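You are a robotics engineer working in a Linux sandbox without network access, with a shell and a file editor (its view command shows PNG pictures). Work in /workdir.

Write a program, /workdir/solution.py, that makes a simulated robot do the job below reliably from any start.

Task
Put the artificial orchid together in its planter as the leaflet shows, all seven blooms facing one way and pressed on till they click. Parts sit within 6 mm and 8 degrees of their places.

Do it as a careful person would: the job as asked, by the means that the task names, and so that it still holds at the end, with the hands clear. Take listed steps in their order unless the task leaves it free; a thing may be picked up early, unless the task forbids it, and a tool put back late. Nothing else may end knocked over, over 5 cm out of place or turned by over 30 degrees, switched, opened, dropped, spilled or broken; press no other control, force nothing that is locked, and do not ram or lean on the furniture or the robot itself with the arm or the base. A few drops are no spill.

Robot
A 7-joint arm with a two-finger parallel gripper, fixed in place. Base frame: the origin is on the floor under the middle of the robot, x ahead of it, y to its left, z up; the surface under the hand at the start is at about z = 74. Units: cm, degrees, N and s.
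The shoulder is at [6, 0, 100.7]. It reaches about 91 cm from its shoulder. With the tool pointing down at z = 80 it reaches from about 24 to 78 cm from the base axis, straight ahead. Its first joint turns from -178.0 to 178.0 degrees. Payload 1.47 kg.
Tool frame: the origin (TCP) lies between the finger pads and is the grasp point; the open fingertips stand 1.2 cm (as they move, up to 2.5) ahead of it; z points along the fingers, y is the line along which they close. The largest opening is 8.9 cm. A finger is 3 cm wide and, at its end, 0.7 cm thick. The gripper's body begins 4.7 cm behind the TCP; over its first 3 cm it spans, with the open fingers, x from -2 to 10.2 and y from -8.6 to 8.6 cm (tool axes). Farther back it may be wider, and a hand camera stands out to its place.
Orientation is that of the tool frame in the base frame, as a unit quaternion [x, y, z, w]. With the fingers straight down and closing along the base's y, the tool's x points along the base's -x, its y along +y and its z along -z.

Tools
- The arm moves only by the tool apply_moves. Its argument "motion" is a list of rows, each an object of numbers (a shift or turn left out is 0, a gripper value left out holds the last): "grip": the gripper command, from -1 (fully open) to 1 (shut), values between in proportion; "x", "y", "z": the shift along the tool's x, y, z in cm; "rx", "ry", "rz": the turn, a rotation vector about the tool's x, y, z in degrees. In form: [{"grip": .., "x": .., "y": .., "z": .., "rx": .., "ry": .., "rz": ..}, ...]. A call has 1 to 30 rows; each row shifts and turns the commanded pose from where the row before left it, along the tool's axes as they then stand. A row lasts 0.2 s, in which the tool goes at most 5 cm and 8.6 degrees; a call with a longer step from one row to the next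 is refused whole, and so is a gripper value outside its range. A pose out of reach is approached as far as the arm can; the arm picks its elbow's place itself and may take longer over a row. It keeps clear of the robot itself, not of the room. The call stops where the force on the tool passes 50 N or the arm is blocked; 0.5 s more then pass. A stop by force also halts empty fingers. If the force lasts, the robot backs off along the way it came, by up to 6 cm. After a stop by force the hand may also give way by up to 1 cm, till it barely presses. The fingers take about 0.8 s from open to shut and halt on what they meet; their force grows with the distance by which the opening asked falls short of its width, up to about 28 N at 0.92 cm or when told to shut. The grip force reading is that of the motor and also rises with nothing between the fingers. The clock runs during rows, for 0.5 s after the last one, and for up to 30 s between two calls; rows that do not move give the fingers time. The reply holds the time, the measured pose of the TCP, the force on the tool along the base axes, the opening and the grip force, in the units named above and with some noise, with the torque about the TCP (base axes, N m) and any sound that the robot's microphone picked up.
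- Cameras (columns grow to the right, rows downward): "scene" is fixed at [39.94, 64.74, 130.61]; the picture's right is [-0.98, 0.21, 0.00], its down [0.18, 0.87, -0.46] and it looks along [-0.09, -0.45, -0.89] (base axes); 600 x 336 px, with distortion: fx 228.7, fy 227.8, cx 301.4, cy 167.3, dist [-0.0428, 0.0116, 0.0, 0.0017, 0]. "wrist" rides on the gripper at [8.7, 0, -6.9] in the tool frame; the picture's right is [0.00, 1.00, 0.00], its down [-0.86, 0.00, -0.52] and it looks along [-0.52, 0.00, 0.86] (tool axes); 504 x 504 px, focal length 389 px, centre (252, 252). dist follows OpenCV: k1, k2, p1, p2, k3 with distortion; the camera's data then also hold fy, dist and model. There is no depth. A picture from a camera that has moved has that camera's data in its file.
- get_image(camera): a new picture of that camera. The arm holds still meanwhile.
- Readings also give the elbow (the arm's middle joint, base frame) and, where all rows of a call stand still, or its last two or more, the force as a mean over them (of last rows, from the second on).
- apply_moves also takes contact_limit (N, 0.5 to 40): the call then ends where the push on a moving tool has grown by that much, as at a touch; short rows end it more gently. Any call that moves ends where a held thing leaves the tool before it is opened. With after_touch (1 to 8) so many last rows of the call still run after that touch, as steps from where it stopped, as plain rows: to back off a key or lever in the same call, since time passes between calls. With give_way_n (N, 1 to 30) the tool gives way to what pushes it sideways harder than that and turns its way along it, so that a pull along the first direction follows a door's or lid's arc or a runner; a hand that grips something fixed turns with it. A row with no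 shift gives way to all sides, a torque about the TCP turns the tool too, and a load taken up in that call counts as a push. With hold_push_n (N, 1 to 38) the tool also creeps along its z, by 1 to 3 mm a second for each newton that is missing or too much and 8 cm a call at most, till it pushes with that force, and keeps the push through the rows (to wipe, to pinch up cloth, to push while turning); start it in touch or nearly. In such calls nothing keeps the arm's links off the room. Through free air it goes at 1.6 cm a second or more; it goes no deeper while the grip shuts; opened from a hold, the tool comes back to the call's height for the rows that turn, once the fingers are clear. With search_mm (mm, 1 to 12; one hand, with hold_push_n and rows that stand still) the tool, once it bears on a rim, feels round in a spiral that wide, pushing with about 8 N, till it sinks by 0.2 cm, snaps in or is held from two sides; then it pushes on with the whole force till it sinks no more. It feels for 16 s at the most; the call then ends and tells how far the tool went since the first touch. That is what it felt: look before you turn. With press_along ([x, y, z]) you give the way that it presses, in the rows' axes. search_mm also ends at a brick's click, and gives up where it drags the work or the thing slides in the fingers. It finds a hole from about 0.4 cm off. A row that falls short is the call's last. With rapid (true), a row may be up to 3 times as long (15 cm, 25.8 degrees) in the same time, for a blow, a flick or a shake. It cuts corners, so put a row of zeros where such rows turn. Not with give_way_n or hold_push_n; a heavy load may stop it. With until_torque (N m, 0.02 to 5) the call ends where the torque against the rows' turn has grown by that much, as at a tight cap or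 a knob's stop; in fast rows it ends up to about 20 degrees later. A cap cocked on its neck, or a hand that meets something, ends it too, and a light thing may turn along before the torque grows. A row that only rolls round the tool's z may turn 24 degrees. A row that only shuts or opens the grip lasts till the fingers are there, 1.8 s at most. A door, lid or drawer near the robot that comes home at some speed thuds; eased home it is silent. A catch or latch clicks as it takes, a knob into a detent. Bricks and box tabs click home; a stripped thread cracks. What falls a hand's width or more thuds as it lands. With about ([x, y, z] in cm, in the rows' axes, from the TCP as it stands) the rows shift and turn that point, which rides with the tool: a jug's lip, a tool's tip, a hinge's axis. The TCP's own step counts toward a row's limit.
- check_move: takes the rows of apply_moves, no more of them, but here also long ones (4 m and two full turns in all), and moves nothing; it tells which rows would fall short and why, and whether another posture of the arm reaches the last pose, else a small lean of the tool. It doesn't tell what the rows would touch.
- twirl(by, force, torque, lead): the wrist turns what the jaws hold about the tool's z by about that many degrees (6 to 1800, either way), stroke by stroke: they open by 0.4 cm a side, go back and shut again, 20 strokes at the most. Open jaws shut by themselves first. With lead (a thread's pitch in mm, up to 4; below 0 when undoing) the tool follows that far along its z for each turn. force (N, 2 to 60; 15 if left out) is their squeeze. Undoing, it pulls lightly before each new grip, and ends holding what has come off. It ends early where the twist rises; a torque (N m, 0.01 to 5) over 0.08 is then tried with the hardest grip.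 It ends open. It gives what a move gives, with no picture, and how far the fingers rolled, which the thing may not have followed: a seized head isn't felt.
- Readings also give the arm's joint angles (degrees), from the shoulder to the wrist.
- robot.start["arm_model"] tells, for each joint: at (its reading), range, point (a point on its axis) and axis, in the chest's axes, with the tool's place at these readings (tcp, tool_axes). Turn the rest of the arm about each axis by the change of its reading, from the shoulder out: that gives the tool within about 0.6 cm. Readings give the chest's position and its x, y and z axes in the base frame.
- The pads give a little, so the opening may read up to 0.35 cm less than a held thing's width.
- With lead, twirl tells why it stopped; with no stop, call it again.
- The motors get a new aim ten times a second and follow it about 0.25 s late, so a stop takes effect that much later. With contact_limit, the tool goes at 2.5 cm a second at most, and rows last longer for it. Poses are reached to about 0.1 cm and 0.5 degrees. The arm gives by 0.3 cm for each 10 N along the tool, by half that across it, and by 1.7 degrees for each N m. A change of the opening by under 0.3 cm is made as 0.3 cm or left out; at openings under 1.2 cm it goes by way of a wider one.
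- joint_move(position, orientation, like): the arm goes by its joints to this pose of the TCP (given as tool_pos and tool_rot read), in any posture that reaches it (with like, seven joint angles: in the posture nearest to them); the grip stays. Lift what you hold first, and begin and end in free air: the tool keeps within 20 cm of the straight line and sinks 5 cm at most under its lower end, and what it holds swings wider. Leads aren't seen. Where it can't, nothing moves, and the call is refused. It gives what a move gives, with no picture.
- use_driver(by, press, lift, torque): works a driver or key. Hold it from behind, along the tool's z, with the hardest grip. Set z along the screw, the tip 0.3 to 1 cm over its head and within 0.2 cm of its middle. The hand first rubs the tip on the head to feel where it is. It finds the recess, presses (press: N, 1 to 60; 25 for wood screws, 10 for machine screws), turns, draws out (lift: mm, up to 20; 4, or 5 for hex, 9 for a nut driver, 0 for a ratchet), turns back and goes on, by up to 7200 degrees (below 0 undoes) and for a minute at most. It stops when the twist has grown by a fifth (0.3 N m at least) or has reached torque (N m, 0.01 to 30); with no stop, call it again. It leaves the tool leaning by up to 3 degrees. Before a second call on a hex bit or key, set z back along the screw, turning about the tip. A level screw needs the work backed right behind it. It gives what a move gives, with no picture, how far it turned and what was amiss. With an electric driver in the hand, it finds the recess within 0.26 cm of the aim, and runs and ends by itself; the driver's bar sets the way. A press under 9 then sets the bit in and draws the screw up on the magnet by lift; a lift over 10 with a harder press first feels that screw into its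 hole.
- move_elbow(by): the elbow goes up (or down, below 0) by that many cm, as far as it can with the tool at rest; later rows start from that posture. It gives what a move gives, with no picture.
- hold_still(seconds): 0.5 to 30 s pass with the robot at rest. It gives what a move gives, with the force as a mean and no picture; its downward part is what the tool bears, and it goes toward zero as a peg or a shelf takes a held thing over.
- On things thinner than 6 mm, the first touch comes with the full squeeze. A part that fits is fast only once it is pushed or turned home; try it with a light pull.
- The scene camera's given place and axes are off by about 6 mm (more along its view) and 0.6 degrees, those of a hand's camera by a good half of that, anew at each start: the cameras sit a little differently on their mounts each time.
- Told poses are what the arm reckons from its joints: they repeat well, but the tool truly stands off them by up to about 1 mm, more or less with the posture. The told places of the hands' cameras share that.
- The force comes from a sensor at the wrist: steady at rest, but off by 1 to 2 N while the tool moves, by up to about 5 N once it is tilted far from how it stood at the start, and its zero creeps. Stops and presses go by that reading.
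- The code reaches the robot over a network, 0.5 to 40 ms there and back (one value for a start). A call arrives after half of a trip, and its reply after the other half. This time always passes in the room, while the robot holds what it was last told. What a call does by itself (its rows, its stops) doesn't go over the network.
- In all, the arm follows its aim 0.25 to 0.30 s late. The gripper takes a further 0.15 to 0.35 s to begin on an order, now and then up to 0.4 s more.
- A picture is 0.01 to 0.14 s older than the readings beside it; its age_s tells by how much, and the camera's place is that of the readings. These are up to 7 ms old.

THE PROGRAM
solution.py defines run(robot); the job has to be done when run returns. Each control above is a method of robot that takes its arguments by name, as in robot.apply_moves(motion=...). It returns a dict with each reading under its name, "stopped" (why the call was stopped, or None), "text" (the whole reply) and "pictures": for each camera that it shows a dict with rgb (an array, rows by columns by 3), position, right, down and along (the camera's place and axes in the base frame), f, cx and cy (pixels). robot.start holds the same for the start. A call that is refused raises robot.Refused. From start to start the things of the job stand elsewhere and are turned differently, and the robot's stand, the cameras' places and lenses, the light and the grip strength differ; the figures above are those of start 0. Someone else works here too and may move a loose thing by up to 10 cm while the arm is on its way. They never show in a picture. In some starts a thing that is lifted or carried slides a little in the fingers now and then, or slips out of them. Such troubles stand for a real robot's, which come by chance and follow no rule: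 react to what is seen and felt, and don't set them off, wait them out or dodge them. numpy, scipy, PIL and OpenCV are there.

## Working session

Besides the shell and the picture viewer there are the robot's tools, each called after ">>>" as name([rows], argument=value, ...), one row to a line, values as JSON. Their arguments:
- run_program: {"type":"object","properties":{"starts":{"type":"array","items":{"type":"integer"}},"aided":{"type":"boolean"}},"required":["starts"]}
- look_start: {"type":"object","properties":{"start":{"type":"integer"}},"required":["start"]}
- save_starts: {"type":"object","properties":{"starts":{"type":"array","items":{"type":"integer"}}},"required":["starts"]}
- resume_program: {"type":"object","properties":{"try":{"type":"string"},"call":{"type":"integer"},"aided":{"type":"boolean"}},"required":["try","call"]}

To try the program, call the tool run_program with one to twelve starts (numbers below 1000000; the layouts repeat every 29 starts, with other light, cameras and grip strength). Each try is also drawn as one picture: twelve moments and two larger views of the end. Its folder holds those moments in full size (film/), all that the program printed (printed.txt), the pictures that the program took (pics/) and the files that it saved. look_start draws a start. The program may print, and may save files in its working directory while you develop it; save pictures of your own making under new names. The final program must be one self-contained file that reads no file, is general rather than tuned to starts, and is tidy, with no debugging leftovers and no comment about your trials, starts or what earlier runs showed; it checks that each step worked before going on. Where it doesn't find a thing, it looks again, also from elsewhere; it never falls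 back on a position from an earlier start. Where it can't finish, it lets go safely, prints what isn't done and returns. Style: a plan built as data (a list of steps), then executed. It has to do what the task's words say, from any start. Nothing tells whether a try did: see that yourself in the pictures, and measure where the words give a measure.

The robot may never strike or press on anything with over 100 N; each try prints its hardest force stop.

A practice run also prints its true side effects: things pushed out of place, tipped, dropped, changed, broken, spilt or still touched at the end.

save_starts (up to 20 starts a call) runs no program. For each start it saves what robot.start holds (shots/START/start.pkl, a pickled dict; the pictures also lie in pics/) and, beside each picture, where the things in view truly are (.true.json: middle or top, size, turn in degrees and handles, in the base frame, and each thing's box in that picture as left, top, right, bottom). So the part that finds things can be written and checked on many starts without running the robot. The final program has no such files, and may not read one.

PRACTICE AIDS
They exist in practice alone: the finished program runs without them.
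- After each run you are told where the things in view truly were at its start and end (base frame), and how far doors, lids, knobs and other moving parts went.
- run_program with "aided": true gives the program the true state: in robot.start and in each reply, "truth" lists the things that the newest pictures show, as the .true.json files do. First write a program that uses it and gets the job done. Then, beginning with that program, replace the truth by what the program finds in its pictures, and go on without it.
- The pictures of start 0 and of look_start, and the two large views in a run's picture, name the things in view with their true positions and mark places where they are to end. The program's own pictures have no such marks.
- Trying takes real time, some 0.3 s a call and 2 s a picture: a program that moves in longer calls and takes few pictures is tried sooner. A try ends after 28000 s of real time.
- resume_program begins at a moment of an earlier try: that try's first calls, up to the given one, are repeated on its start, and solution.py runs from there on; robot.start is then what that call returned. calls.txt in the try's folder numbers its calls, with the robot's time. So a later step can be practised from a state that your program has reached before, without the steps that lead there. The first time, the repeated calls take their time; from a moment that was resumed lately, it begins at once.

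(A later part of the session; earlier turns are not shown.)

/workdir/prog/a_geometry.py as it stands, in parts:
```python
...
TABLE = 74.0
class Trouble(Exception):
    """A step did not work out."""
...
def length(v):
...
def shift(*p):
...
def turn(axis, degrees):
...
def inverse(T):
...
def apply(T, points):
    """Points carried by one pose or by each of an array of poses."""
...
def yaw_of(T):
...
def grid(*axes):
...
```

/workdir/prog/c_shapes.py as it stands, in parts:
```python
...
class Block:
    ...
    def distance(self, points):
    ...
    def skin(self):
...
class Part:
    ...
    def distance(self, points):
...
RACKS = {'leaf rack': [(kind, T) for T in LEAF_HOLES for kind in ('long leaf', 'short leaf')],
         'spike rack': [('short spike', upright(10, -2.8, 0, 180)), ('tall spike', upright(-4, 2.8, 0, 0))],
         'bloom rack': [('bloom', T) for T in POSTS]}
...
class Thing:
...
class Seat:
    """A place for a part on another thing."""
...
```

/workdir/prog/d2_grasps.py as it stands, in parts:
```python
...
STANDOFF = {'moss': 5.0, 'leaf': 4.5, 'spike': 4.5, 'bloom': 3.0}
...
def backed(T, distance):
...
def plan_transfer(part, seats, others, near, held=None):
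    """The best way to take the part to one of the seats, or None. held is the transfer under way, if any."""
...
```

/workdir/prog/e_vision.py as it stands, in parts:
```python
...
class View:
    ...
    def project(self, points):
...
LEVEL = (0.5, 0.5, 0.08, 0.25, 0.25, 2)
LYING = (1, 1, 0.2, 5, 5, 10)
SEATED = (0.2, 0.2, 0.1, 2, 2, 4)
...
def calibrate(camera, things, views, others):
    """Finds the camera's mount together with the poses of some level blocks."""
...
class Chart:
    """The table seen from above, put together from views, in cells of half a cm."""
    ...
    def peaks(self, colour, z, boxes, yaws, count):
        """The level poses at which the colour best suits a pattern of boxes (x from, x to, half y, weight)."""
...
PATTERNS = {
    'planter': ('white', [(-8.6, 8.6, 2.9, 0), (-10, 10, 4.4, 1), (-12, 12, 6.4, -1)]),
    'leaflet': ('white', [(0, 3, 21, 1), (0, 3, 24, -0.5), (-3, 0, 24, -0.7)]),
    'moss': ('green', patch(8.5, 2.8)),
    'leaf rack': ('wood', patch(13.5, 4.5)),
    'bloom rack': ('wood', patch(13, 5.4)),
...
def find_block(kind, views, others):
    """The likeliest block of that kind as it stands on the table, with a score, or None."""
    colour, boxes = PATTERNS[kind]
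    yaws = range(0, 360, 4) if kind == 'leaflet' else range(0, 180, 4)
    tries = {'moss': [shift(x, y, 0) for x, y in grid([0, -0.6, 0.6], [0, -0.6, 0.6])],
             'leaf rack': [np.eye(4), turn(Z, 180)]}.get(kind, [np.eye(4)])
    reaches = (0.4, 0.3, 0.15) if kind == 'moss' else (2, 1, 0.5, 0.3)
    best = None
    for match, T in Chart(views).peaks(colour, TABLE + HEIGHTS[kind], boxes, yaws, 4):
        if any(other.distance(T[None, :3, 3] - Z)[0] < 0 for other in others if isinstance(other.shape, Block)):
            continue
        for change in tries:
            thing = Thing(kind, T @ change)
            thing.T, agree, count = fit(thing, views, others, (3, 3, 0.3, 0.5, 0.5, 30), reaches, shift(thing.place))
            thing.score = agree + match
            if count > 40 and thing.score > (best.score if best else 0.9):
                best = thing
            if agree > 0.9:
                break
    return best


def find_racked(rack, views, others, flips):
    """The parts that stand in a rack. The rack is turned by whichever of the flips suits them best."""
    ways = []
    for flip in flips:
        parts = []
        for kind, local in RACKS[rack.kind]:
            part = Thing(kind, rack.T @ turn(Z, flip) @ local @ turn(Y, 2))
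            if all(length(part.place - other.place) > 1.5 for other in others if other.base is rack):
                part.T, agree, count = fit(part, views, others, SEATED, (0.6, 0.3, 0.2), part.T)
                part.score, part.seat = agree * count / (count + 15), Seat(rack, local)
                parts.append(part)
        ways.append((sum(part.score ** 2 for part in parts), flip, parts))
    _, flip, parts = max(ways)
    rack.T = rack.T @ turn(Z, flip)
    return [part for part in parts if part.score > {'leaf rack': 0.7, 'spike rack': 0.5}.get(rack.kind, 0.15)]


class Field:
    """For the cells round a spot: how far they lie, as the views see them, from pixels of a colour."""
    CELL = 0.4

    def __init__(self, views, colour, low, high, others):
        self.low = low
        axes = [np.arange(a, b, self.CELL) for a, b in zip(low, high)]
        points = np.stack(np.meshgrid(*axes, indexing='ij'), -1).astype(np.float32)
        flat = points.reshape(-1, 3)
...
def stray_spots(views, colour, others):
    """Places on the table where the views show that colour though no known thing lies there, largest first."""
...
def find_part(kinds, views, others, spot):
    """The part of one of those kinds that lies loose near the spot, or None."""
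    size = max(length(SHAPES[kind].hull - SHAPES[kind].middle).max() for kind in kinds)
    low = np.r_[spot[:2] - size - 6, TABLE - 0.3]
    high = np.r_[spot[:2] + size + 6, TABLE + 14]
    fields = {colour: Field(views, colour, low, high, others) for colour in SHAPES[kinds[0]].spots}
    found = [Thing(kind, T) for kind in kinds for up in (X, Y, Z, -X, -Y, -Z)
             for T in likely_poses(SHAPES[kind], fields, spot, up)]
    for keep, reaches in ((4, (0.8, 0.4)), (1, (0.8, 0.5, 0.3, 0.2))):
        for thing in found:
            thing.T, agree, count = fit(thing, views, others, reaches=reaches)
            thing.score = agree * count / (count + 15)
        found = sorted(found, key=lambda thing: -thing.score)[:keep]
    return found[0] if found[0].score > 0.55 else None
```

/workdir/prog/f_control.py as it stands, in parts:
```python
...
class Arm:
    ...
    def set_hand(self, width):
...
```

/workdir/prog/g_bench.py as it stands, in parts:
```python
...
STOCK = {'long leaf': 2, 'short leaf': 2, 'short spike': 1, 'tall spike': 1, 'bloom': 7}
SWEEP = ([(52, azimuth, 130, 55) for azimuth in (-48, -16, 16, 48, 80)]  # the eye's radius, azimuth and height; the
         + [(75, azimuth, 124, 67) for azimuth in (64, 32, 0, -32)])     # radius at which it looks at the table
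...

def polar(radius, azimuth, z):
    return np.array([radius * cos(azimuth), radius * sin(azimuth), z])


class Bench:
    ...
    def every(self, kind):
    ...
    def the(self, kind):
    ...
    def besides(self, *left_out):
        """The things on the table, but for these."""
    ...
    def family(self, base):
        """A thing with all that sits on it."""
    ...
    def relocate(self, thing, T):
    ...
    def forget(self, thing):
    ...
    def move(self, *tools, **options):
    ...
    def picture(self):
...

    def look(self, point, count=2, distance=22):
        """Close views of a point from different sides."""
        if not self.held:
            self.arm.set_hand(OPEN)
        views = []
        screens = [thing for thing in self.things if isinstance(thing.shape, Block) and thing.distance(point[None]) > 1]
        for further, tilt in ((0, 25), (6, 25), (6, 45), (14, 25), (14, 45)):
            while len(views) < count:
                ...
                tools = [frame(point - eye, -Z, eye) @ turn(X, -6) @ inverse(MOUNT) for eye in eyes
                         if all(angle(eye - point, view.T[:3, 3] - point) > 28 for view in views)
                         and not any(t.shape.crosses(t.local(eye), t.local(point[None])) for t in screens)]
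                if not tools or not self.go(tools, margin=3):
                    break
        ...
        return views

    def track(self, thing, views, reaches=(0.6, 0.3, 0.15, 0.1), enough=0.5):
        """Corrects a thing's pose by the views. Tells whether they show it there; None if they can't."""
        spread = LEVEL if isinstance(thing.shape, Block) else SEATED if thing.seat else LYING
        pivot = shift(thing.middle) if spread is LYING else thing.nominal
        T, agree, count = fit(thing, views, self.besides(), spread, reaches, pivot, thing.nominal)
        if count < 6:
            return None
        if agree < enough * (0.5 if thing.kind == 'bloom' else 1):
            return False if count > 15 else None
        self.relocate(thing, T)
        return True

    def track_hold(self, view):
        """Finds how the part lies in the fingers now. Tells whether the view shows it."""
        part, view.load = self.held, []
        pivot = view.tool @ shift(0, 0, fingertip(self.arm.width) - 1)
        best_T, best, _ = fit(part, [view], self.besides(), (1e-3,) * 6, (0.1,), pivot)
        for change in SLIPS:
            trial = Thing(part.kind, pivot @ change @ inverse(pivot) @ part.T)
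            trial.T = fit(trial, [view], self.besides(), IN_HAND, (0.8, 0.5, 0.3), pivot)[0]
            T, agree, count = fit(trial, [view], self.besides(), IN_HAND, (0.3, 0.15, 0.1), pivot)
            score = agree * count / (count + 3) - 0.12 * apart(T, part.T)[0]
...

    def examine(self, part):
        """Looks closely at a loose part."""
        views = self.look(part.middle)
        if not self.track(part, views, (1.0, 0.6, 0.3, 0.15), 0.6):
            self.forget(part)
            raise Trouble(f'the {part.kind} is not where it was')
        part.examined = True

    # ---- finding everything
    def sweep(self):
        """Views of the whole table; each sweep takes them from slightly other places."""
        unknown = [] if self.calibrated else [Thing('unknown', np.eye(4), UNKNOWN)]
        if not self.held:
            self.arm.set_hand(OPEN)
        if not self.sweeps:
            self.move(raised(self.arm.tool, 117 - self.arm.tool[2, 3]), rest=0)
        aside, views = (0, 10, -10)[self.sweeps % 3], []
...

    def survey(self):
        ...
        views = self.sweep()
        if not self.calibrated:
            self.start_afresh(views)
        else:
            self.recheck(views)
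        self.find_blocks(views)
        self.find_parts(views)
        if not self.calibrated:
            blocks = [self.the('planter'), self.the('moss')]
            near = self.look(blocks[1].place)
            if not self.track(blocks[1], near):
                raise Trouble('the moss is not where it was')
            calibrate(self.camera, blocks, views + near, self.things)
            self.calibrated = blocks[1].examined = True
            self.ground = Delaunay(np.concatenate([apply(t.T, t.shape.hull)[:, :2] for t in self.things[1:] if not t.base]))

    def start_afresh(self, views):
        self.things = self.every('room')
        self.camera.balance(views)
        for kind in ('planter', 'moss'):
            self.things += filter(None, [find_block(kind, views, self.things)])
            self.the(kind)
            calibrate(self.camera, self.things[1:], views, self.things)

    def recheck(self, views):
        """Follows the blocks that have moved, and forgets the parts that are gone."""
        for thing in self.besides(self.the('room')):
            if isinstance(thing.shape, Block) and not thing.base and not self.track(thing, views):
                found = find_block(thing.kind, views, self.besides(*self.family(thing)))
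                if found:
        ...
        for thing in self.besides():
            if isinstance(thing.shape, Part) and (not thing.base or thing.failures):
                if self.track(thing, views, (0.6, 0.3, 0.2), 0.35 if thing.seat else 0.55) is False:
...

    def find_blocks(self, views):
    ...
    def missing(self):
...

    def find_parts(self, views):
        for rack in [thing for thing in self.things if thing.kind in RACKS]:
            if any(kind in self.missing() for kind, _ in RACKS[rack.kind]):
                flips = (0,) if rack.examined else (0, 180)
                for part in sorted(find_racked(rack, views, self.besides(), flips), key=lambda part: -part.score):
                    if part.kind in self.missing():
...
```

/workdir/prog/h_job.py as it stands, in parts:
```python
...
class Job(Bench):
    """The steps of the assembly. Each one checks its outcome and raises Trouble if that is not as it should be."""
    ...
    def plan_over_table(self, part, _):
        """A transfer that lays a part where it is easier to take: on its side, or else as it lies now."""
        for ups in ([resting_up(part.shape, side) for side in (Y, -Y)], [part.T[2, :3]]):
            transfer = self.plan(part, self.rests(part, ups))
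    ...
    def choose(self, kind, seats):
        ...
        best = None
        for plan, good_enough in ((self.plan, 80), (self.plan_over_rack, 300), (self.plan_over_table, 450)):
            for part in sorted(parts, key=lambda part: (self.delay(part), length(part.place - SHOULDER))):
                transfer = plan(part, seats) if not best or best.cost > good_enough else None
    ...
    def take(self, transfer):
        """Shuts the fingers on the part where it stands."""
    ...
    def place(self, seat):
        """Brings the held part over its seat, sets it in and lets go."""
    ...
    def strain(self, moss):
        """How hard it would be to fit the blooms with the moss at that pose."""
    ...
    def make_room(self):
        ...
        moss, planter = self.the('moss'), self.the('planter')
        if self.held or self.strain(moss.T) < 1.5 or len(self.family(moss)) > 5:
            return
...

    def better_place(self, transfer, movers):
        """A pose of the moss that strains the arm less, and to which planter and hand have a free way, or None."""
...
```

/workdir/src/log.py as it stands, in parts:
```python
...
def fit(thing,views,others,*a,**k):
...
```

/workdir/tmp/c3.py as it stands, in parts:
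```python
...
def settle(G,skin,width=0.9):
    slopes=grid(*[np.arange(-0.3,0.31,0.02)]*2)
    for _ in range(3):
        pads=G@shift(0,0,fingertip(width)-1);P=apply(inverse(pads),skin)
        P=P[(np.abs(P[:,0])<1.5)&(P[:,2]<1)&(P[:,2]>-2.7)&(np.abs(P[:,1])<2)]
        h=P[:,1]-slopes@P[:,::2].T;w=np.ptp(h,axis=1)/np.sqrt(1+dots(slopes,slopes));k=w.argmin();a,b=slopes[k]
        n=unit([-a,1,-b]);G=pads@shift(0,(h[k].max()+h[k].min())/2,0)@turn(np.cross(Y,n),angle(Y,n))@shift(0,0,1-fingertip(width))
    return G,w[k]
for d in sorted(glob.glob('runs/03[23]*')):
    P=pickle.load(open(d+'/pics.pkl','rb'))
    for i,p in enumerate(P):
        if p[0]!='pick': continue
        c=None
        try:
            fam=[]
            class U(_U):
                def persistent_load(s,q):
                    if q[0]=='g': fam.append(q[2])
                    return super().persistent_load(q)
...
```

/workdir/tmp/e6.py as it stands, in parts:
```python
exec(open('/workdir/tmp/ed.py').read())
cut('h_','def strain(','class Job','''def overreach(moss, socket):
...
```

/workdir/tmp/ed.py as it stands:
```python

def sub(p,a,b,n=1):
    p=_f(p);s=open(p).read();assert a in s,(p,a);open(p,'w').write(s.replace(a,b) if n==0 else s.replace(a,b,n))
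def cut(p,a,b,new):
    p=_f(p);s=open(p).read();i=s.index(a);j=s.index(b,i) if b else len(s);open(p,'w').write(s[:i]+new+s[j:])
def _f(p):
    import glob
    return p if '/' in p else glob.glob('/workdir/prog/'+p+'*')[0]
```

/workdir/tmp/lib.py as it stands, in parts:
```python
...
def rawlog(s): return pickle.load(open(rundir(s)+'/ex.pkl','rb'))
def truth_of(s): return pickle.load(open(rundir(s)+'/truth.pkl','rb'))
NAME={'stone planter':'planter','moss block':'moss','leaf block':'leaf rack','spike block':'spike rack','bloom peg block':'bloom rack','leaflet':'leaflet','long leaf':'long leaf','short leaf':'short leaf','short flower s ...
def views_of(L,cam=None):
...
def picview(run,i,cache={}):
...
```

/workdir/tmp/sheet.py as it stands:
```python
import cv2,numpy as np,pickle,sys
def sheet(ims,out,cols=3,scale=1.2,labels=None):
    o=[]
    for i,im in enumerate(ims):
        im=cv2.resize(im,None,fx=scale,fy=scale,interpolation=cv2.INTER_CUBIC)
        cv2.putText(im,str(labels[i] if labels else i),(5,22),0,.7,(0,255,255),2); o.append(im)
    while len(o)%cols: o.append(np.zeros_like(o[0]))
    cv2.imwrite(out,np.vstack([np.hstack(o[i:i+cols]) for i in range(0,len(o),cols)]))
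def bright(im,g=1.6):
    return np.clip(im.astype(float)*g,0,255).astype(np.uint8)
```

```bash
cd /workdir && awk '$1>=100 && $1<=280' runs/034_start33/log.txt | grep -vE " plan(_over_rack|_over_table)? |go \[|track_hold|fit_parts" | cut -c1-170 | head -50; awk '$1>=100 && $1<=140' runs/034_start57/log.txt | grep -vE " plan(_over_rack|_over_table)? |go \[|track_hold|fit_parts" | cut -c1-170 | head -20; python tmp/sh3.py 3 034/33:18,19,35 034/57:90,103,114
```

```text
 101.6     #14 track planter True (0.98, 44) [ 0.01  0.01 -0.01] [ 0.   0.  -0.1] err [-0.1 -0.  -0. ]
 103.9     #15 track planter True (0.96, 67) [ 0.01  0.   -0.01] [ 0.  -0.   0.1] err [-0.1 -0.  -0. ]
 108.0      move 6 left [-0.02 -0.11 -0.15] F [-0.1 -0.4 -0.8] w 5.6 
 109.0    push_home seat:planter[0.0,0.0,1.4]0 2.57 -> True 
 109.0    release seat:planter[0.0,0.0,1.4]0
 109.0       SEATED moss sides planter [ 0.05 -0.07  0.05  0.04  0.07  0.08]
 113.9      #17 track moss True (1.0, 192) [-0.01  0.    0.04] [-0.  -0.   0.1] err [0. 0. 0.]
 113.9  make_room
 113.9   better_place <moss[29.4,45.7,82.4] sides0 lean 0/0 seat:moss[0.0,0.0,0.0]0 cost 30> [2] -> [21.4 51.7 82.4] 
 118.7    #18 track moss True (1.0, 192) [-0.02  0.    0.01] [-0.  0.  0.] err [-0.  0.  0.]
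 122.3     move 4 left [-0.   -0.03  0.01] F [0.1 0.3 0. ] w 7.48 
 122.3     shut w 5.6 F [-0.1, 0.5, 0.1]
 132.9    #19 track moss False (0.38, 192) [0. 0. 0.] [0. 0. 0.] err [-0.9  0.8 -0.1]
 132.9   TROUBLE the planter did not follow the hand
 132.9  survey
 162.0    #28 track planter True (0.74, 340) [ 0.17 -0.2   0.11] [-0.2 -0.9  0.1] err [-0.8  0.7 -0. ]
 162.0    #28 track bloom rack True (1.0, 207) [-0.01  0.   -0.02] [-0. -0. -0.] 
 162.0    #28 track spike rack True (1.0, 191) [-0.   -0.01 -0.06] [-0. -0. -0.] 
 162.0    #28 track leaf rack True (1.0, 290) [ 0.03 -0.   -0.07] [ 0.   0.  -0.1] err [-0.   0.1 -0. ]
 162.0    #28 track short leaf True (0.96, 529) [ 0.02 -0.01 -0.02] [-0.  0.  0.] err [ 0.  -0.   0.1]
 162.0    #28 track short leaf True (0.91, 508) [ 0.03  0.01 -0.07] [ 0.5 -0.4  1.3] err [ 0.1 -0.   0. ]
 162.0    #28 track long leaf True (0.97, 647) [ 0.1  -0.01  0.1 ] [-0.7 -0.2 -1. ] err [-0.2  0.1 -0.1]
 162.0  make_room
 162.0    examine long leaf[7.8,74.4,74.8]
 182.6      #30 track long leaf True (0.96, 582) [-0.03 -0.03  0.17] [1.1 0.5 0.3] err [-0.1  0.   0. ]
 182.6   choose long leaf [2] -> <long leaf[7.7,74.3,75.0] faces0 lean 16/70 seat:moss[6.6,0.0,0.0]0 cost 187> (8s)
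 182.6   pick <long leaf[7.7,74.3,75.0] faces0 lean 16/70 seat:moss[6.6,0.0,0.0]0 cost 187>
 198.2     #31 track long leaf True (0.97, 279) [ 0.05 -0.01  0.05] [ 0.5 -0.2  0.1] err [-0.1  0.   0.1]
 201.4      move 4 left [-0.04 -0.04  0.02] F [0.3 0.  0.2] w 2.24 
 201.4      shut w 1.12 F [-0.8, 0.8, 2.8]
 205.6   choose long leaf [2] -> <long leaf[8.2,74.4,80.3] faces0 lean 16/79 seat:moss[6.6,0.0,0.0]0 cost 134> 
 205.6   place seat:moss[6.6,0.0,0.0]0
 217.8     #33 track moss None (0.0, 0) [0. 0. 0.] [0. 0. 0.] err [-0.8  0.6  0. ]
 220.4     #34 track moss None (0.0, 0) [0. 0. 0.] [0. 0. 0.] err [-0.8  0.6  0. ]
 223.1     #35 track moss False (0.44, 43) [0. 0. 0.] [0. 0. 0.] err [-0.8  0.6  0. ]
 223.1    TROUBLE the moss is not where it was
 223.1  survey
 255.1    #44 track planter True (0.74, 220) [ 0.05 -0.05  0.  ] [ 0.  0. -0.] err [-0.7  0.7 -0. ]
 255.1    #44 track bloom rack True (1.0, 134) [-0.02 -0.02  0.  ] [-0.  0.  0.] 
 255.1    #44 track spike rack True (0.99, 159) [ 0.01 -0.   -0.01] [-0. -0.  0.] 
 255.1    #44 track leaf rack True (1.0, 198) [-0.02 -0.02 -0.  ] [-0.  0.  0.] 
 255.1    #44 track short leaf True (0.93, 472) [-0.01 -0.01 -0.  ] [-0.1  0.2  0.2] err [ 0.  -0.   0.1]
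 255.1    #44 track short leaf True (0.9, 274) [-0.03 -0.02 -0.04] [-0.4  0.2 -0.8] err [ 0.  -0.  -0.1]
 255.1  make_room
 255.1   choose long leaf [2] -> <long leaf[47.8,62.3,111.2] faces0 lean 24/80 seat:moss[6.6,0.0,0.0]0 cost 135> 
 255.1   place seat:moss[6.6,0.0,0.0]0
 266.1     #45 track moss None (0.0, 0) [0. 0. 0.] [0. 0. 0.] err [-0.7  0.6  0. ]
 268.7     #46 track moss None (0.0, 0) [0. 0. 0.] [0. 0. 0.] err [-0.7  0.6  0. ]
 271.5     #47 track moss False (0.39, 41) [0. 0. 0.] [0. 0. 0.] err [-0.7  0.6  0. ]
 271.5    TROUBLE the moss is not where it was
 100.7     #14 track planter True (1.0, 43) [ 0.01  0.01 -0.02] [ 0.  0. -0.] err [-0.   0.1 -0. ]
 103.0     #15 track planter True (1.0, 64) [ 0.05  0.01 -0.06] [-0.  0.  0.] err [ 0.   0.1 -0.1]
 107.6      move 6 left [ 0.02  0.03 -0.25] F [ 0.7 -0.7 -4.1] w 5.59 STOP
 108.7    push_home seat:planter[0.0,0.0,1.4]0 2.57 -> True 
 108.7    release seat:planter[0.0,0.0,1.4]0
 108.7       SEATED moss sides planter [ 0.03  0.01  0.17 -0.16 -0.08  0.34]
 112.7      #17 track moss True (1.0, 192) [-0.03  0.05  0.11] [-0.  -0.   0.3] err [0.  0.1 0. ]
 112.7  make_room
 112.7   better_place <moss[38.5,48.0,82.4] sides0 lean 0/0 seat:moss[0.0,0.0,0.0]0 cost 34> [2] -> [36.5 46.  82.4] 
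 116.2    #18 track moss True (1.0, 192) [0.01 0.01 0.02] [0. 0. 0.] err [0.  0.1 0.1]
 119.7     move 4 left [-0.03  0.03  0.02] F [ 0.4 -0.2  0. ] w 7.49 
 119.7     shut w 5.59 F [0.6, -0.2, -0.1]
 128.0    #19 track moss True (1.0, 192) [ 0.24  0.14 -0.24] [ 1.2  0.4 -0.1] err [0.  0.1 0. ]
 128.0    examine long leaf[39.8,72.0,75.1]
 135.8      #20 track long leaf True (0.95, 375) [0.   0.07 0.03] [-1.   0.5 -0.1] err [-0.   0.2  0.2]
 135.8   choose long leaf [2] -> <long leaf[25.5,60.4,77.0] edges0 lean 13/15 seat:moss[-6.6,0.0,0.0]180 cost 59> (4s)
 135.8   pick <long leaf[25.5,60.4,77.0] edges0 lean 13/15 seat:moss[-6.6,0.0,0.0]180 cost 59>
```

View /workdir/tmp/a.png

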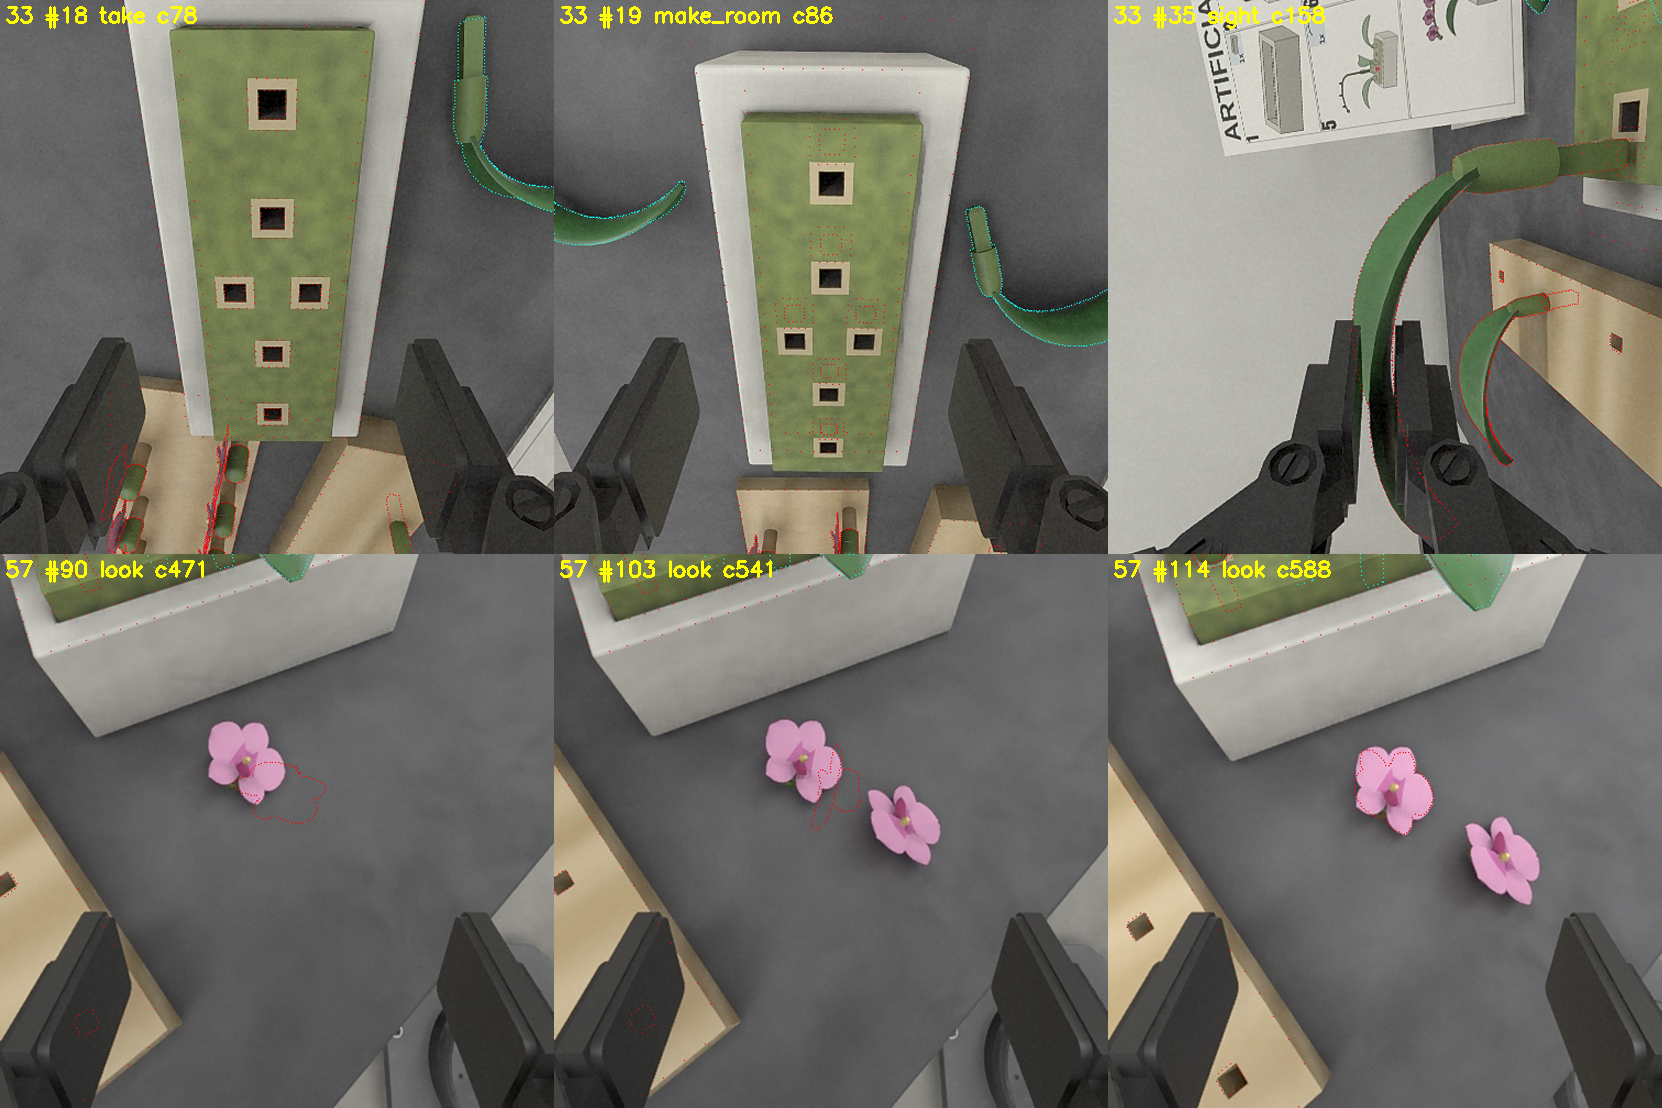

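```bash
cd /workdir && cat > tmp/k1.py <<'E'
exec(open('/workdir/tmp/lib.py').read())
run='034_start34'
V=[picview(run,i)[0] for i in range(9)];v,th=picview(run,11)
for u in V:u.camera=v.camera
for t in th: print(t.kind,t.place.round(1))
print([ (x['name'],np.round(x['centre'],1)) for u in V for x in u.truth if 'long' in x['name']][:4])
print(stray_spots(V,'green',th))
for i,u in enumerate(V): print(i,u.project(np.array([80,18,75.])).round())
E
python tmp/k1.py
```

```text
room [0. 0. 0.]
planter [59.4  0.8 81. ]
moss [39.1 -5.7 78. ]
bloom rack [ 47.1 -37.5  75.2]
spike rack [ 62.4 -34.1  77.1]
leaf rack [48.5 19.5 77. ]
bloom [ 50.1 -48.   77.1]
bloom [ 50.6 -41.2  77.1]
bloom [ 51.1 -34.4  77.1]
bloom [ 51.6 -27.6  77.1]
bloom [ 44.1 -37.3  77.1]
bloom [ 44.5 -30.5  77.1]
bloom [ 43.6 -44.1  77.1]
tall spike [ 64.9 -30.   77.1]
short spike [ 60.4 -44.3  77.1]
long leaf [59.6 17.6 77. ]
short leaf [46.7 10.7 77.2]
short leaf [44.1 26.4 76.4]
[('long leaf', array([59.6, 23.6, 78.7])), ('long leaf', array([59.6, 23.6, 78.7])), ('long leaf', array([59.6, 23.6, 78.7])), ('long leaf', array([80.1, 18. , 78.6]))]
[array([79.26043506, 18.32787428, 76.        ]), array([ 76.68969334, -14.39355997,  76.        ]), array([76.55872211,  3.40076433, 76.        ]), array([89.08354718,  2.76583345, 76.        ]), array([ 90.45577149, -21.1651805 ,  76.        ]), array([86.48211728, -7.62633339, 76.        ])]
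0 [-10. 764.]
1 [355. 578.]
2 [373. 103.]
3 [19. 59.]
4 [-271.  333.]
5 [-167.  414.]
6 [101. 148.]
7 [486. 216.]
8 [634. 562.]
```

```bash
cd /workdir && python tmp/sh3.py 3 034/34:2,3,6,7,8,1
```

```text
(no output)
```

View /workdir/tmp/a.png

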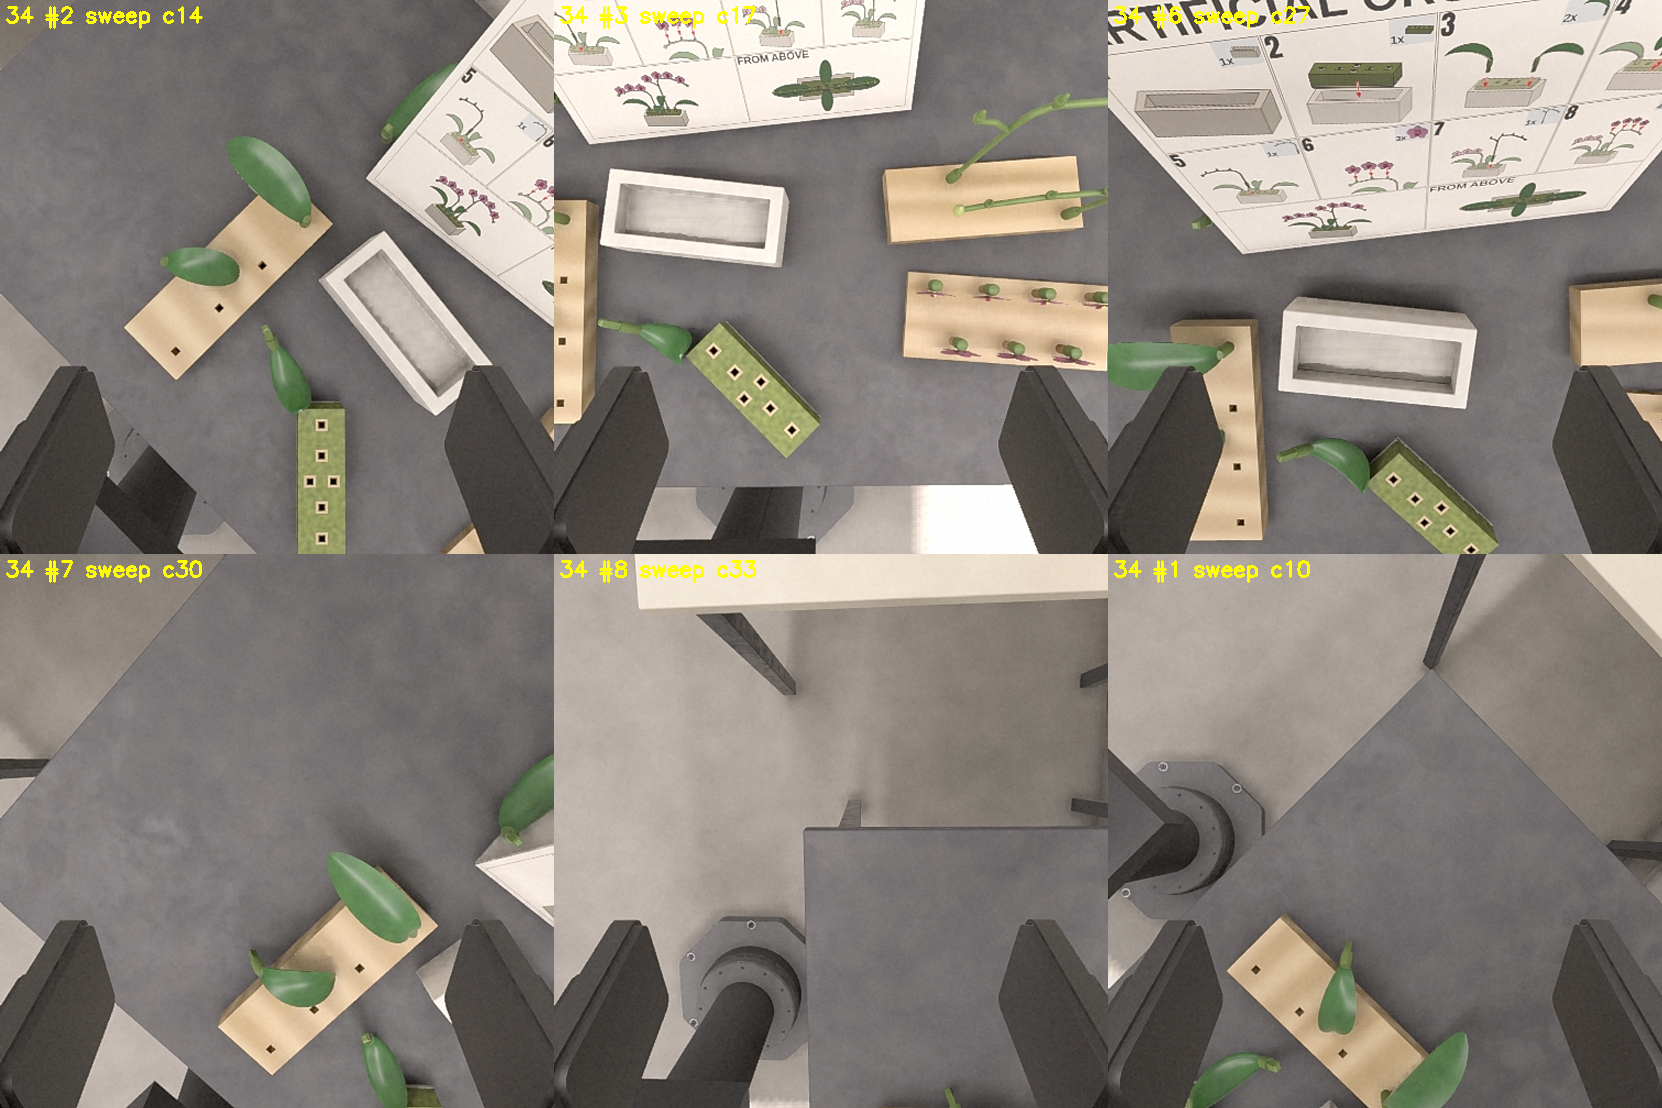

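```bash
cd /workdir && cat > tmp/k1.py <<'E'
exec(open('/workdir/tmp/lib.py').read())
run='034_start34'
V=[picview(run,i)[0] for i in range(9)];v,th=picview(run,11)
for u in V:u.camera=v.camera
print([ (x) for u in V for x in u.truth if 'leaflet' in x['name']][:1])
others=[t for t in th if isinstance(t.shape,Block)]
colour, boxes = PATTERNS['leaflet']
for match,T in Chart(V).peaks(colour,TABLE,boxes,range(0,360,4),6):
    thing=Thing('leaflet',T)
    T2,agree,count=fit(thing,V,others,(3,3,.3,.5,.5,30),(2,1,.5,.3),shift(thing.place))
    print(round(match,2),T[:3,3],yaw_of(T),T2[:3,3].round(1),yaw_of(T2),agree,count,[o.kind for o in others if o.distance(T[None,:3,3]-Z)[0]<0])
E
python tmp/k1.py
```

```text
[{'name': 'leaflet', 'centre': [81.8, -3.6, 87.3], 'size': [42.0, 19.3, 26.5], 'yaw': -83.0, 'tilt': 0, 'foot_top_z': [74.0, 100.5]}]
0.67 [72.5 -5.  74. ] 7.999999999991999 [72.3 -4.6 74.5] 6.575719715556809 1.0 172 ['room']
0.61 [ 26.5 -40.5  74. ] 179.99999999981998 [ 26.1 -38.9  73.8] -179.8963764867175 0.6352941176470588 85 ['room']
0.59 [37.5 84.5 74. ] 91.999999999908 [37.5 85.1 73.9] 90.04074444064786 0.875 48 ['room']
0.49 [28.5 84.5 74. ] 87.99999999991199 [29.  85.1 73.8] 90.0645251260457 0.896551724137931 58 ['room']
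0.48 [ 74.  -17.5  74. ] 7.999999999991999 [ 73.8 -17.   74.3] 6.629144205430492 0.4878048780487805 164 ['room']
0.48 [71.  7. 74.] 7.999999999991999 [71.1  6.3 74.4] 6.504028483284996 0.5549132947976878 173 ['room']
```

```bash
cd /workdir && ls runs | tr '\n' ' ' | head -c 2500; echo; cat tmp/g7.py | head -60; python - <<'E'
exec(open('/workdir/tmp/lib.py').read())
L=rawlog(5);print([n for n,p,r in L]);t=truth_of(5);print(type(t), (t[0] if isinstance(t,list) else list(t)[:3]))
E
```

```text
002_start1 004_start16 005_start16 006_start0 007_start12 007_start6 008_start6 009_start6 010_start6 011_start6 012_start6 013_start0 013_start13 014_start13 015_start6 016_start6 017_start6 018_start29 018_start30 019_start31 019_start32 019_start33 019_start34 019_start35 019_start36 019_start37 019_start38 019_start39 019_start40 019_start41 019_start42 020_start43 020_start44 020_start45 020_start46 020_start47 020_start48 020_start49 020_start50 020_start51 020_start52 020_start53 020_start54 021_start55 021_start56 021_start57 022_start35 023_start35 024_start35 025_start35 026_start39 027_start35 027_start44 028_start35 029_start35 030_start44 031_start44 032_start30 032_start33 032_start35 032_start39 032_start44 032_start49 033_start30 033_start33 033_start35 033_start49 034_start30 034_start33 034_start34 034_start35 034_start36 034_start57 
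exec(open('/workdir/tmp/lib.py').read())
class R: start={'joint angles':[15,2,0,108,0,69,-130.],'gripper_width':8}
def scene(s):
    m,g,th=pickle.load(open(f'/workdir/tmp/all{s}.pkl','rb'));j=Job(R);j.things+=[Thing(k,T) for k,T in th]
    j.ground=Delaunay(np.concatenate([apply(t.T,t.shape.hull)[:,:2] for t in j.things[1:]]))
    for t in j.things:
        for r in j.things:
            for k,T in RACKS.get(r.kind,()):
                if k==t.kind and length((r.T@T)[:3,3]-t.place)<1: t.seat=Seat(r,T)
    moss,pl=j.the('moss'),j.the('planter');moss.seat=j.seats('moss',pl)[0];moss.T=moss.seat.T
    room(j)
    return j
def room(j):
    moss,pl=j.the('moss'),j.the('planter');s0=j.strain(moss.T)
    t=s0>=1.5 and plan_transfer(moss,[Seat(moss,np.eye(4))],j.besides(moss),j.arm.joints)
    g=j.better_place(t,j.family(pl)) if t else None;d=0
    if g is not None: d=apart(moss.T,g)[0];j.relocate(moss,g)
    return 'M%.0f>%.0f/%.0fcm'%(s0,j.strain(moss.T),d)
if __name__=='__main__':
  for s in map(int,sys.argv[1:]) if len(sys.argv)>1 else range(29,58):
    j=scene(s);moss=j.the('moss');out=[]
    for kind in ('long leaf','short leaf'):
        for _ in range(2):
            t0=time.time()
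            for t in j.every(kind): t.examined=True
            try:
                b=j.choose(kind,j.seats(kind,moss));out.append('%s %s %.0f%s(%.0fs)'%(kind[0],b.family.name+'%.0f'%offset(np.eye(4),b.family.skew)[3],b.cost,'' if b.seat.base is moss else '*' if b.seat.base.kind!='room' else ' REST lean %.0f/%.0f'%(angle((b.part.T@b.grasp)[:3,2],-Z),angle((b.seat.T@b.grasp)[:3,2],-Z)),time.time()-t0));p=b.part
            except Trouble:
                p=[t for t in j.every(kind) if t.base is not moss][0];out.append('%s NONE %s r%.0f/%.0f up %s'%(kind[0],p.place.round(),length(p.place[:2]),length(p.middle[:2]),p.T[2,:3].round(1)))
            p.seat=j.seats(kind,moss)[0];p.T=p.seat.T
    for kind,base,n in (('short spike','moss',1),('bloom','short spike',3),('tall spike','moss',1),('bloom','tall spike',4)):
        for _ in range(n):
            S=j.seats(kind,j.the(base))
            try: b=j.choose(kind,S);p=b.part;out.append('%s %.0f%s'%(b.family.name[0],b.cost,'' if b.seat in S else '*'))
            except Trouble: out.append('NONE '+kind);p=[t for t in j.every(kind) if not t.base or t.base.kind in RACKS][0];b=None
            p.seat=b.seat if b and b.seat in S else S[0];p.T=p.seat.T
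    print(s,'|'.join(out),flush=True)Traceback (most recent call last):
  File "<stdin>", line 2, in <module>
  File "<string>", line 6, in rawlog
  File "<string>", line 5, in rundir
IndexError: list index out of range
```

```bash
cd /workdir && cat > tmp/e1.py <<'E'
exec(open('/workdir/tmp/ed.py').read())
# find_block
sub('e_',"""        if any(other.distance(T[None, :3, 3] - Z)[0] < 0 for other in others if isinstance(other.shape, Block)):
            continue""","""        if any(other.distance(T[None, :3, 3] - Z)[0] < 0 for other in others if other.kind in PATTERNS):
            continue""")
sub('e_',"thing.score = agree + match\n","thing.score = agree * count / (count + 15) + match\n")
sub('e_',"thing.score > (best.score if best else 0.9)","thing.score > (best.score if best else 0.85)")
cut('e_',"    for keep, reaches in ((4, (0.8, 0.4))",None,'''    found = ranked(found, views, others, (0.8, 0.4))[:4]
    best = ranked(found + look_alikes(found[0]), views, others, (0.8, 0.5, 0.3, 0.2))[0]
    return best if best.score > 0.55 else None


def look_alikes(part):
    """The part turned by half turns about its main axes."""
    middle, axes = shift(part.shape.middle), np.linalg.eigh(np.cov(part.shape.skin.T))[1]
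    return [Thing(part.kind, part.T @ middle @ turn(axis, 180) @ inverse(middle)) for axis in axes.T]


def ranked(guesses, views, others, reaches):
    """The guesses at a loose part, fitted to the views, the best first."""
    for guess in guesses:
        guess.T, agree, count = fit(guess, views, others, reaches=reaches)
        guess.score = agree * count / (count + 15)
    return sorted(guesses, key=lambda guess: -guess.score)
''')
cut('g_',"    def track(self","    def track_hold",'''    def track(self, thing, views, reaches=(0.6, 0.3, 0.15, 0.1), enough=0.5):
        """Corrects a thing's pose by the views. Tells whether they show it there; None if they can't."""
        others = self.besides(thing)
        spread = LEVEL if isinstance(thing.shape, Block) else SEATED if thing.seat else LYING
        pivot = shift(thing.middle) if spread is LYING else thing.nominal
        T, agree, count = fit(thing, views, others, spread, reaches, pivot, thing.nominal)
        for x, y in ASIDE if spread is LEVEL and count > 15 else ():
            if agree > 0.85:
                break
            moved = thing.nominal @ shift(x, y, 0)
            trial = fit(Thing(thing.kind, moved), views, others, spread, reaches, moved)
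            if trial[1] > max(0.8, agree + 0.12) and trial[2] > 30:
                T, agree, count = trial
        if count < 6:
            return None
        if agree < enough * (0.5 if thing.kind == 'bloom' else 1):
            return False if count > 15 else None
        self.relocate(thing, T)
        return True

''')
sub('g_',"\n\n\ndef polar(","\nASIDE = sorted(grid(*[np.arange(-1.6, 1.7, 0.8)] * 2), key=length)[1:]\n\n\ndef polar(")
cut('g_',"    def examine(","    # ---- finding everything",'''    def examine(self, part):
        """Looks closely at a loose part. Unless it clearly lies as thought, other poses are tried too."""
        views, others = self.look(part.middle), self.besides(part)
        best = ranked([Thing(part.kind, part.T)], views, others, (1.0, 0.6, 0.3, 0.15))[0]
        if best.score < 0.88:
            views += self.look(part.middle, 2, unlike=views)
            guesses = [best, *look_alikes(best), find_part([part.kind], views, others, part.middle)]
            best = ranked(list(filter(None, guesses)), views, others, (0.6, 0.3, 0.15))[0]
        if best.score < 0.55:
            self.forget(part)
            raise Trouble(f'the {part.kind} is not where it was')
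        part.T, part.examined = best.T, True

''')
sub('g_',"def look(self, point, count=2, distance=22):\n        \"\"\"Close views of a point from different sides.\"\"\"","def look(self, point, count=2, distance=22, unlike=()):\n        \"\"\"Close views of a point, from sides that differ from each other and from those of the given views.\"\"\"")
sub('g_',"> 28 for view in views)","> 28 for view in [*unlike, *views])")
sub('g_',"        if not self.sweeps:\n            self.move(raised","        if not self.calibrated:\n            self.move(raised")
cut('g_',"        self.find_blocks(views)\n","    def start_afresh",'''        self.find_blocks(views)
        self.find_in_racks(views)
        if not self.calibrated:
            self.tune_camera(views)
        self.find_loose(views)
        for spot in self.hiding_places(views):
            if self.missing():
                near = self.look(spot, 2, 26)
                self.find_in_racks(views + near)
                self.find_loose(views + near, spot)
        if self.ground is None:
            self.ground = Delaunay(np.concatenate([apply(t.T, t.shape.hull)[:, :2] for t in self.things[1:] if not t.base]))

    def tune_camera(self, views):
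        """Finds the camera's mount more closely, with near views of the moss."""
        planter, moss = self.the('planter'), self.the('moss')
        near = self.look(moss.place)
        self.track(moss, near, enough=0.25)
        calibrate(self.camera, [planter, moss], views + near, self.things)
        if not self.track(moss, near, enough=0.7):
            raise Trouble('the moss is not where it was')
        self.calibrated = moss.examined = True

''')
sub('g_',"""            if isinstance(thing.shape, Part) and (not thing.base or thing.failures):""","""            if thing.kind == 'moss' and thing.base:
                self.track(thing, views)
            if isinstance(thing.shape, Part) and (not thing.base or thing.failures):""")
cut('g_',"    def find_parts(",None,'''    def find_in_racks(self, views):
        for rack in self.racks_of(self.missing()):
            flips = (0, 180) if len(self.family(rack)) == 1 else (0,)
            for part in sorted(find_racked(rack, views, self.besides(), flips), key=lambda part: -part.score):
                if part.kind in self.missing():
                    self.things.append(part)

    def racks_of(self, kinds):
        return [thing for thing in self.things if any(kind in kinds for kind, _ in RACKS.get(thing.kind, ()))]

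    def find_loose(self, views, only_near=None):
        for sort, colour in COLOURS.items():
            tried = []
            while len(tried) < 4:
                kinds = [kind for kind in self.missing() if kind.endswith(sort)]
                spots = [spot for spot in stray_spots(views, colour, self.besides()) if kinds
                         and all(length(spot - other) > 3 for other in tried)
                         and (only_near is None or length(spot - only_near) < 12)]
                if not spots:
                    break
                part = find_part(kinds, views, self.besides(), spots[0])
                if part:
                    self.things.append(part)
                else:
                    tried.append(spots[0])

    def hiding_places(self, views):
        """The places that are worth a closer look for the missing parts."""
        colours = {COLOURS[kind.split()[-1]] for kind in self.missing()}
        return ([spot for colour in sorted(colours) for spot in stray_spots(views, colour, self.besides())[:3]]
                + [rack.place + 3 * Z for rack in self.racks_of(self.missing())])
''')
sub('g_',"SWEEP = (","COLOURS = {'leaf': 'green', 'spike': 'green', 'bloom': 'pink'}\nSWEEP = (")
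# job
sub('h_',"- 62.4)","- 61.4)")
sub('h_','''        """A transfer that lays a part where it is easier to take: on its side, or else as it lies now."""
''','''        """A transfer that lays a leaf where it is easier to take: on its side, or else as it lies now."""
''')
sub('h_',"""        for plan, good_enough in ((self.plan, 80), (self.plan_over_rack, 300), (self.plan_over_table, 450)):
""","""        plans = [(self.plan, 80), (self.plan_over_rack, 300), (self.plan_over_table, 450)]
        for plan, good_enough in plans if kind.endswith('leaf') else plans[:2]:
""")
cut('h_',"        if self.held or self.strain(moss.T) < 1.5","    def better_place",'''        for _ in range(3):
            if self.held or self.strain(moss.T) < 1.5 or len(self.family(moss)) > 5:
                return
            transfer = plan_transfer(moss, [Seat(moss, np.eye(4))], self.besides(moss), self.arm.joints)
            goal = self.better_place(transfer, self.family(planter)) if transfer else None
            if goal is None:
                return
            self.take(transfer)
            self.move(goal @ transfer.grasp, step=0.6)
            self.relocate(moss, self.arm.tool @ inverse(transfer.grasp))
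            self.arm.set_hand(transfer.family.opening)
            self.move(backed(self.arm.tool, STANDOFF['moss']), step=1)
            if not self.track(moss, [self.picture()]):
                raise Trouble('the planter did not follow the hand')

''')
E
python tmp/e1.py && cat > tmp/k2.py <<'E'
exec(open('/workdir/tmp/lib.py').read())
class R: start={'joint angles':[15,2,0,108,0,69,-130.],'gripper_width':8}
for s in map(int,sys.argv[1:]):
    t0=time.time();j=Job(R);cam,V=views_of(rawlog(s),j.camera);S=[v for v in V if v.name=='survey'];tr=truth_of(s)
    j.start_afresh(S);j.find_blocks(S);j.find_in_racks(S);j.find_loose(S)
    tr=tr if isinstance(tr,list) else list(tr.values())
    out=[]
    for t in j.things[1:]:
        c=apply(t.T,(t.shape.hull.min(0)+t.shape.hull.max(0))/2)
        D=[c-x['centre'] for x in tr if NAME.get(x['name'])==t.kind]
        e=min(D,key=length) if D else np.full(3,99)
        if length(e[:2])>(.5 if t.kind!='leaflet' else 1.5) or (t.kind=='leaflet' and t.score<1.4) or (isinstance(t.shape,Part) and not t.seat and t.score<.85): out.append('%s %s s%.2f'%(t.kind,e.round(1),t.score))
    print(s,len(j.things),j.missing(),[k for k in PATTERNS if not j.every(k)],out,'%.0fs'%(time.time()-t0),flush=True)
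    pickle.dump((cam.mount,cam.gain,[(t.kind,t.T) for t in j.things[1:]]),open(f'/workdir/tmp/new{s}.pkl','wb'))
E
python - <<'E'
exec(open('/workdir/tmp/lib.py').read())
t=truth_of(34);print(type(t),str(t)[:300]);print([n for n,p,r in rawlog(34)])
E
```

```text
<class 'list'> [{'name': 'stone planter', 'centre': [59.4, 0.8, 77.5], 'size': [20.0, 8.8, 7.0], 'yaw': 84.0, 'tilt': 0, 'foot_top_z': [74.0, 81.0]}, {'name': 'moss block', 'centre': [39.1, -5.7, 76.0], 'size': [17.0, 5.6, 4.0], 'yaw': 45.0, 'tilt': 0, 'foot_top_z': [74.0, 78.0]}, {'name': 'long leaf', 'centre': [
['survey', 'survey', 'survey', 'survey', 'survey', 'survey', 'survey', 'survey', 'survey', 'moss', 'moss', 'moss', 'moss']
```

```bash
cd /workdir && cat > tmp/e1.py <<'E'
exec(open('/workdir/tmp/ed.py').read())
sub('g_',"""            flips = (0, 180) if len(self.family(rack)) == 1 else (0,)
""","""            flips = (0,) if rack.examined else (0, 180)
""")
sub('g_',"""                    self.things.append(part)

    def racks_of""","""                    self.things.append(part)
                    rack.examined = True

    def racks_of""")
cut('e_',"        ways.append((sum(part.score ** 2","class Field",'''        parts = [part for part in parts if part.score > {'leaf rack': 0.7, 'spike rack': 0.5}.get(rack.kind, 0.15)]
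        ways.append((flip, parts))
    flip, parts = max(ways, key=lambda way: sum(part.score ** 2 for part in way[1]))
    rack.T = rack.T @ turn(Z, flip)
    return parts


''')
E
python tmp/e1.py && (OMP_NUM_THREADS=1 python tmp/k2.py $(seq 29 43) > tmp/o1.txt 2>&1 & OMP_NUM_THREADS=1 python tmp/k2.py $(seq 44 57) > tmp/o2.txt 2>&1; wait); cat tmp/o1.txt tmp/o2.txt
```

```text
29 20 [] [] ['leaf rack [99 99 99] s1.69', 'bloom rack [99 99 99] s1.60', 'short leaf [ 0.1 -0.   0.3] s0.80'] 29s
30 20 [] [] ['leaflet [99 99 99] s1.64', 'bloom rack [99 99 99] s1.64'] 16s
31 20 [] [] ['bloom rack [99 99 99] s1.67', 'leaflet [99 99 99] s1.62'] 25s
32 20 [] [] ['leaflet [99 99 99] s1.65', 'short leaf [ 0.2 -0.   0.2] s0.81'] 29s
33 20 [] [] ['bloom rack [99 99 99] s1.69', 'leaf rack [99 99 99] s1.49'] 26s
34 20 [] [] ['long leaf [0.1 0.  0. ] s0.84'] 32s
Traceback (most recent call last):
  File "/workdir/tmp/k2.py", line 4, in <module>
    t0=time.time();j=Job(R);cam,V=views_of(rawlog(s),j.camera);S=[v for v in V if v.name=='survey'];tr=truth_of(s)
                                           ~~~~~~^^^
  File "<string>", line 6, in rawlog
FileNotFoundError: [Errno 2] No such file or directory: '/workdir/runs/029_start35/ex.pkl'
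44 20 [] [] ['bloom rack [99 99 99] s1.64'] 27s
45 20 [] [] [] 30s
46 20 [] [] ['bloom rack [99 99 99] s1.59'] 33s
47 20 [] [] ['spike rack [99 99 99] s1.55'] 30s
48 20 [] [] [] 26s
49 20 [] [] ['spike rack [99 99 99] s1.49'] 30s
50 20 [] [] ['leaflet [99 99 99] s1.67'] 33s
51 20 [] [] ['spike rack [99 99 99] s1.58'] 31s
52 20 [] [] ['leaflet [99 99 99] s1.71', 'bloom rack [99 99 99] s1.66'] 31s
53 20 [] [] ['bloom rack [99 99 99] s1.63'] 32s
54 20 [] [] ['bloom rack [99 99 99] s1.62'] 32s
55 20 [] [] ['bloom rack [99 99 99] s1.62'] 30s
56 20 [] [] ['spike rack [99 99 99] s1.44'] 28s
57 20 [] [] ['leaflet [99 99 99] s1.59'] 21s
```

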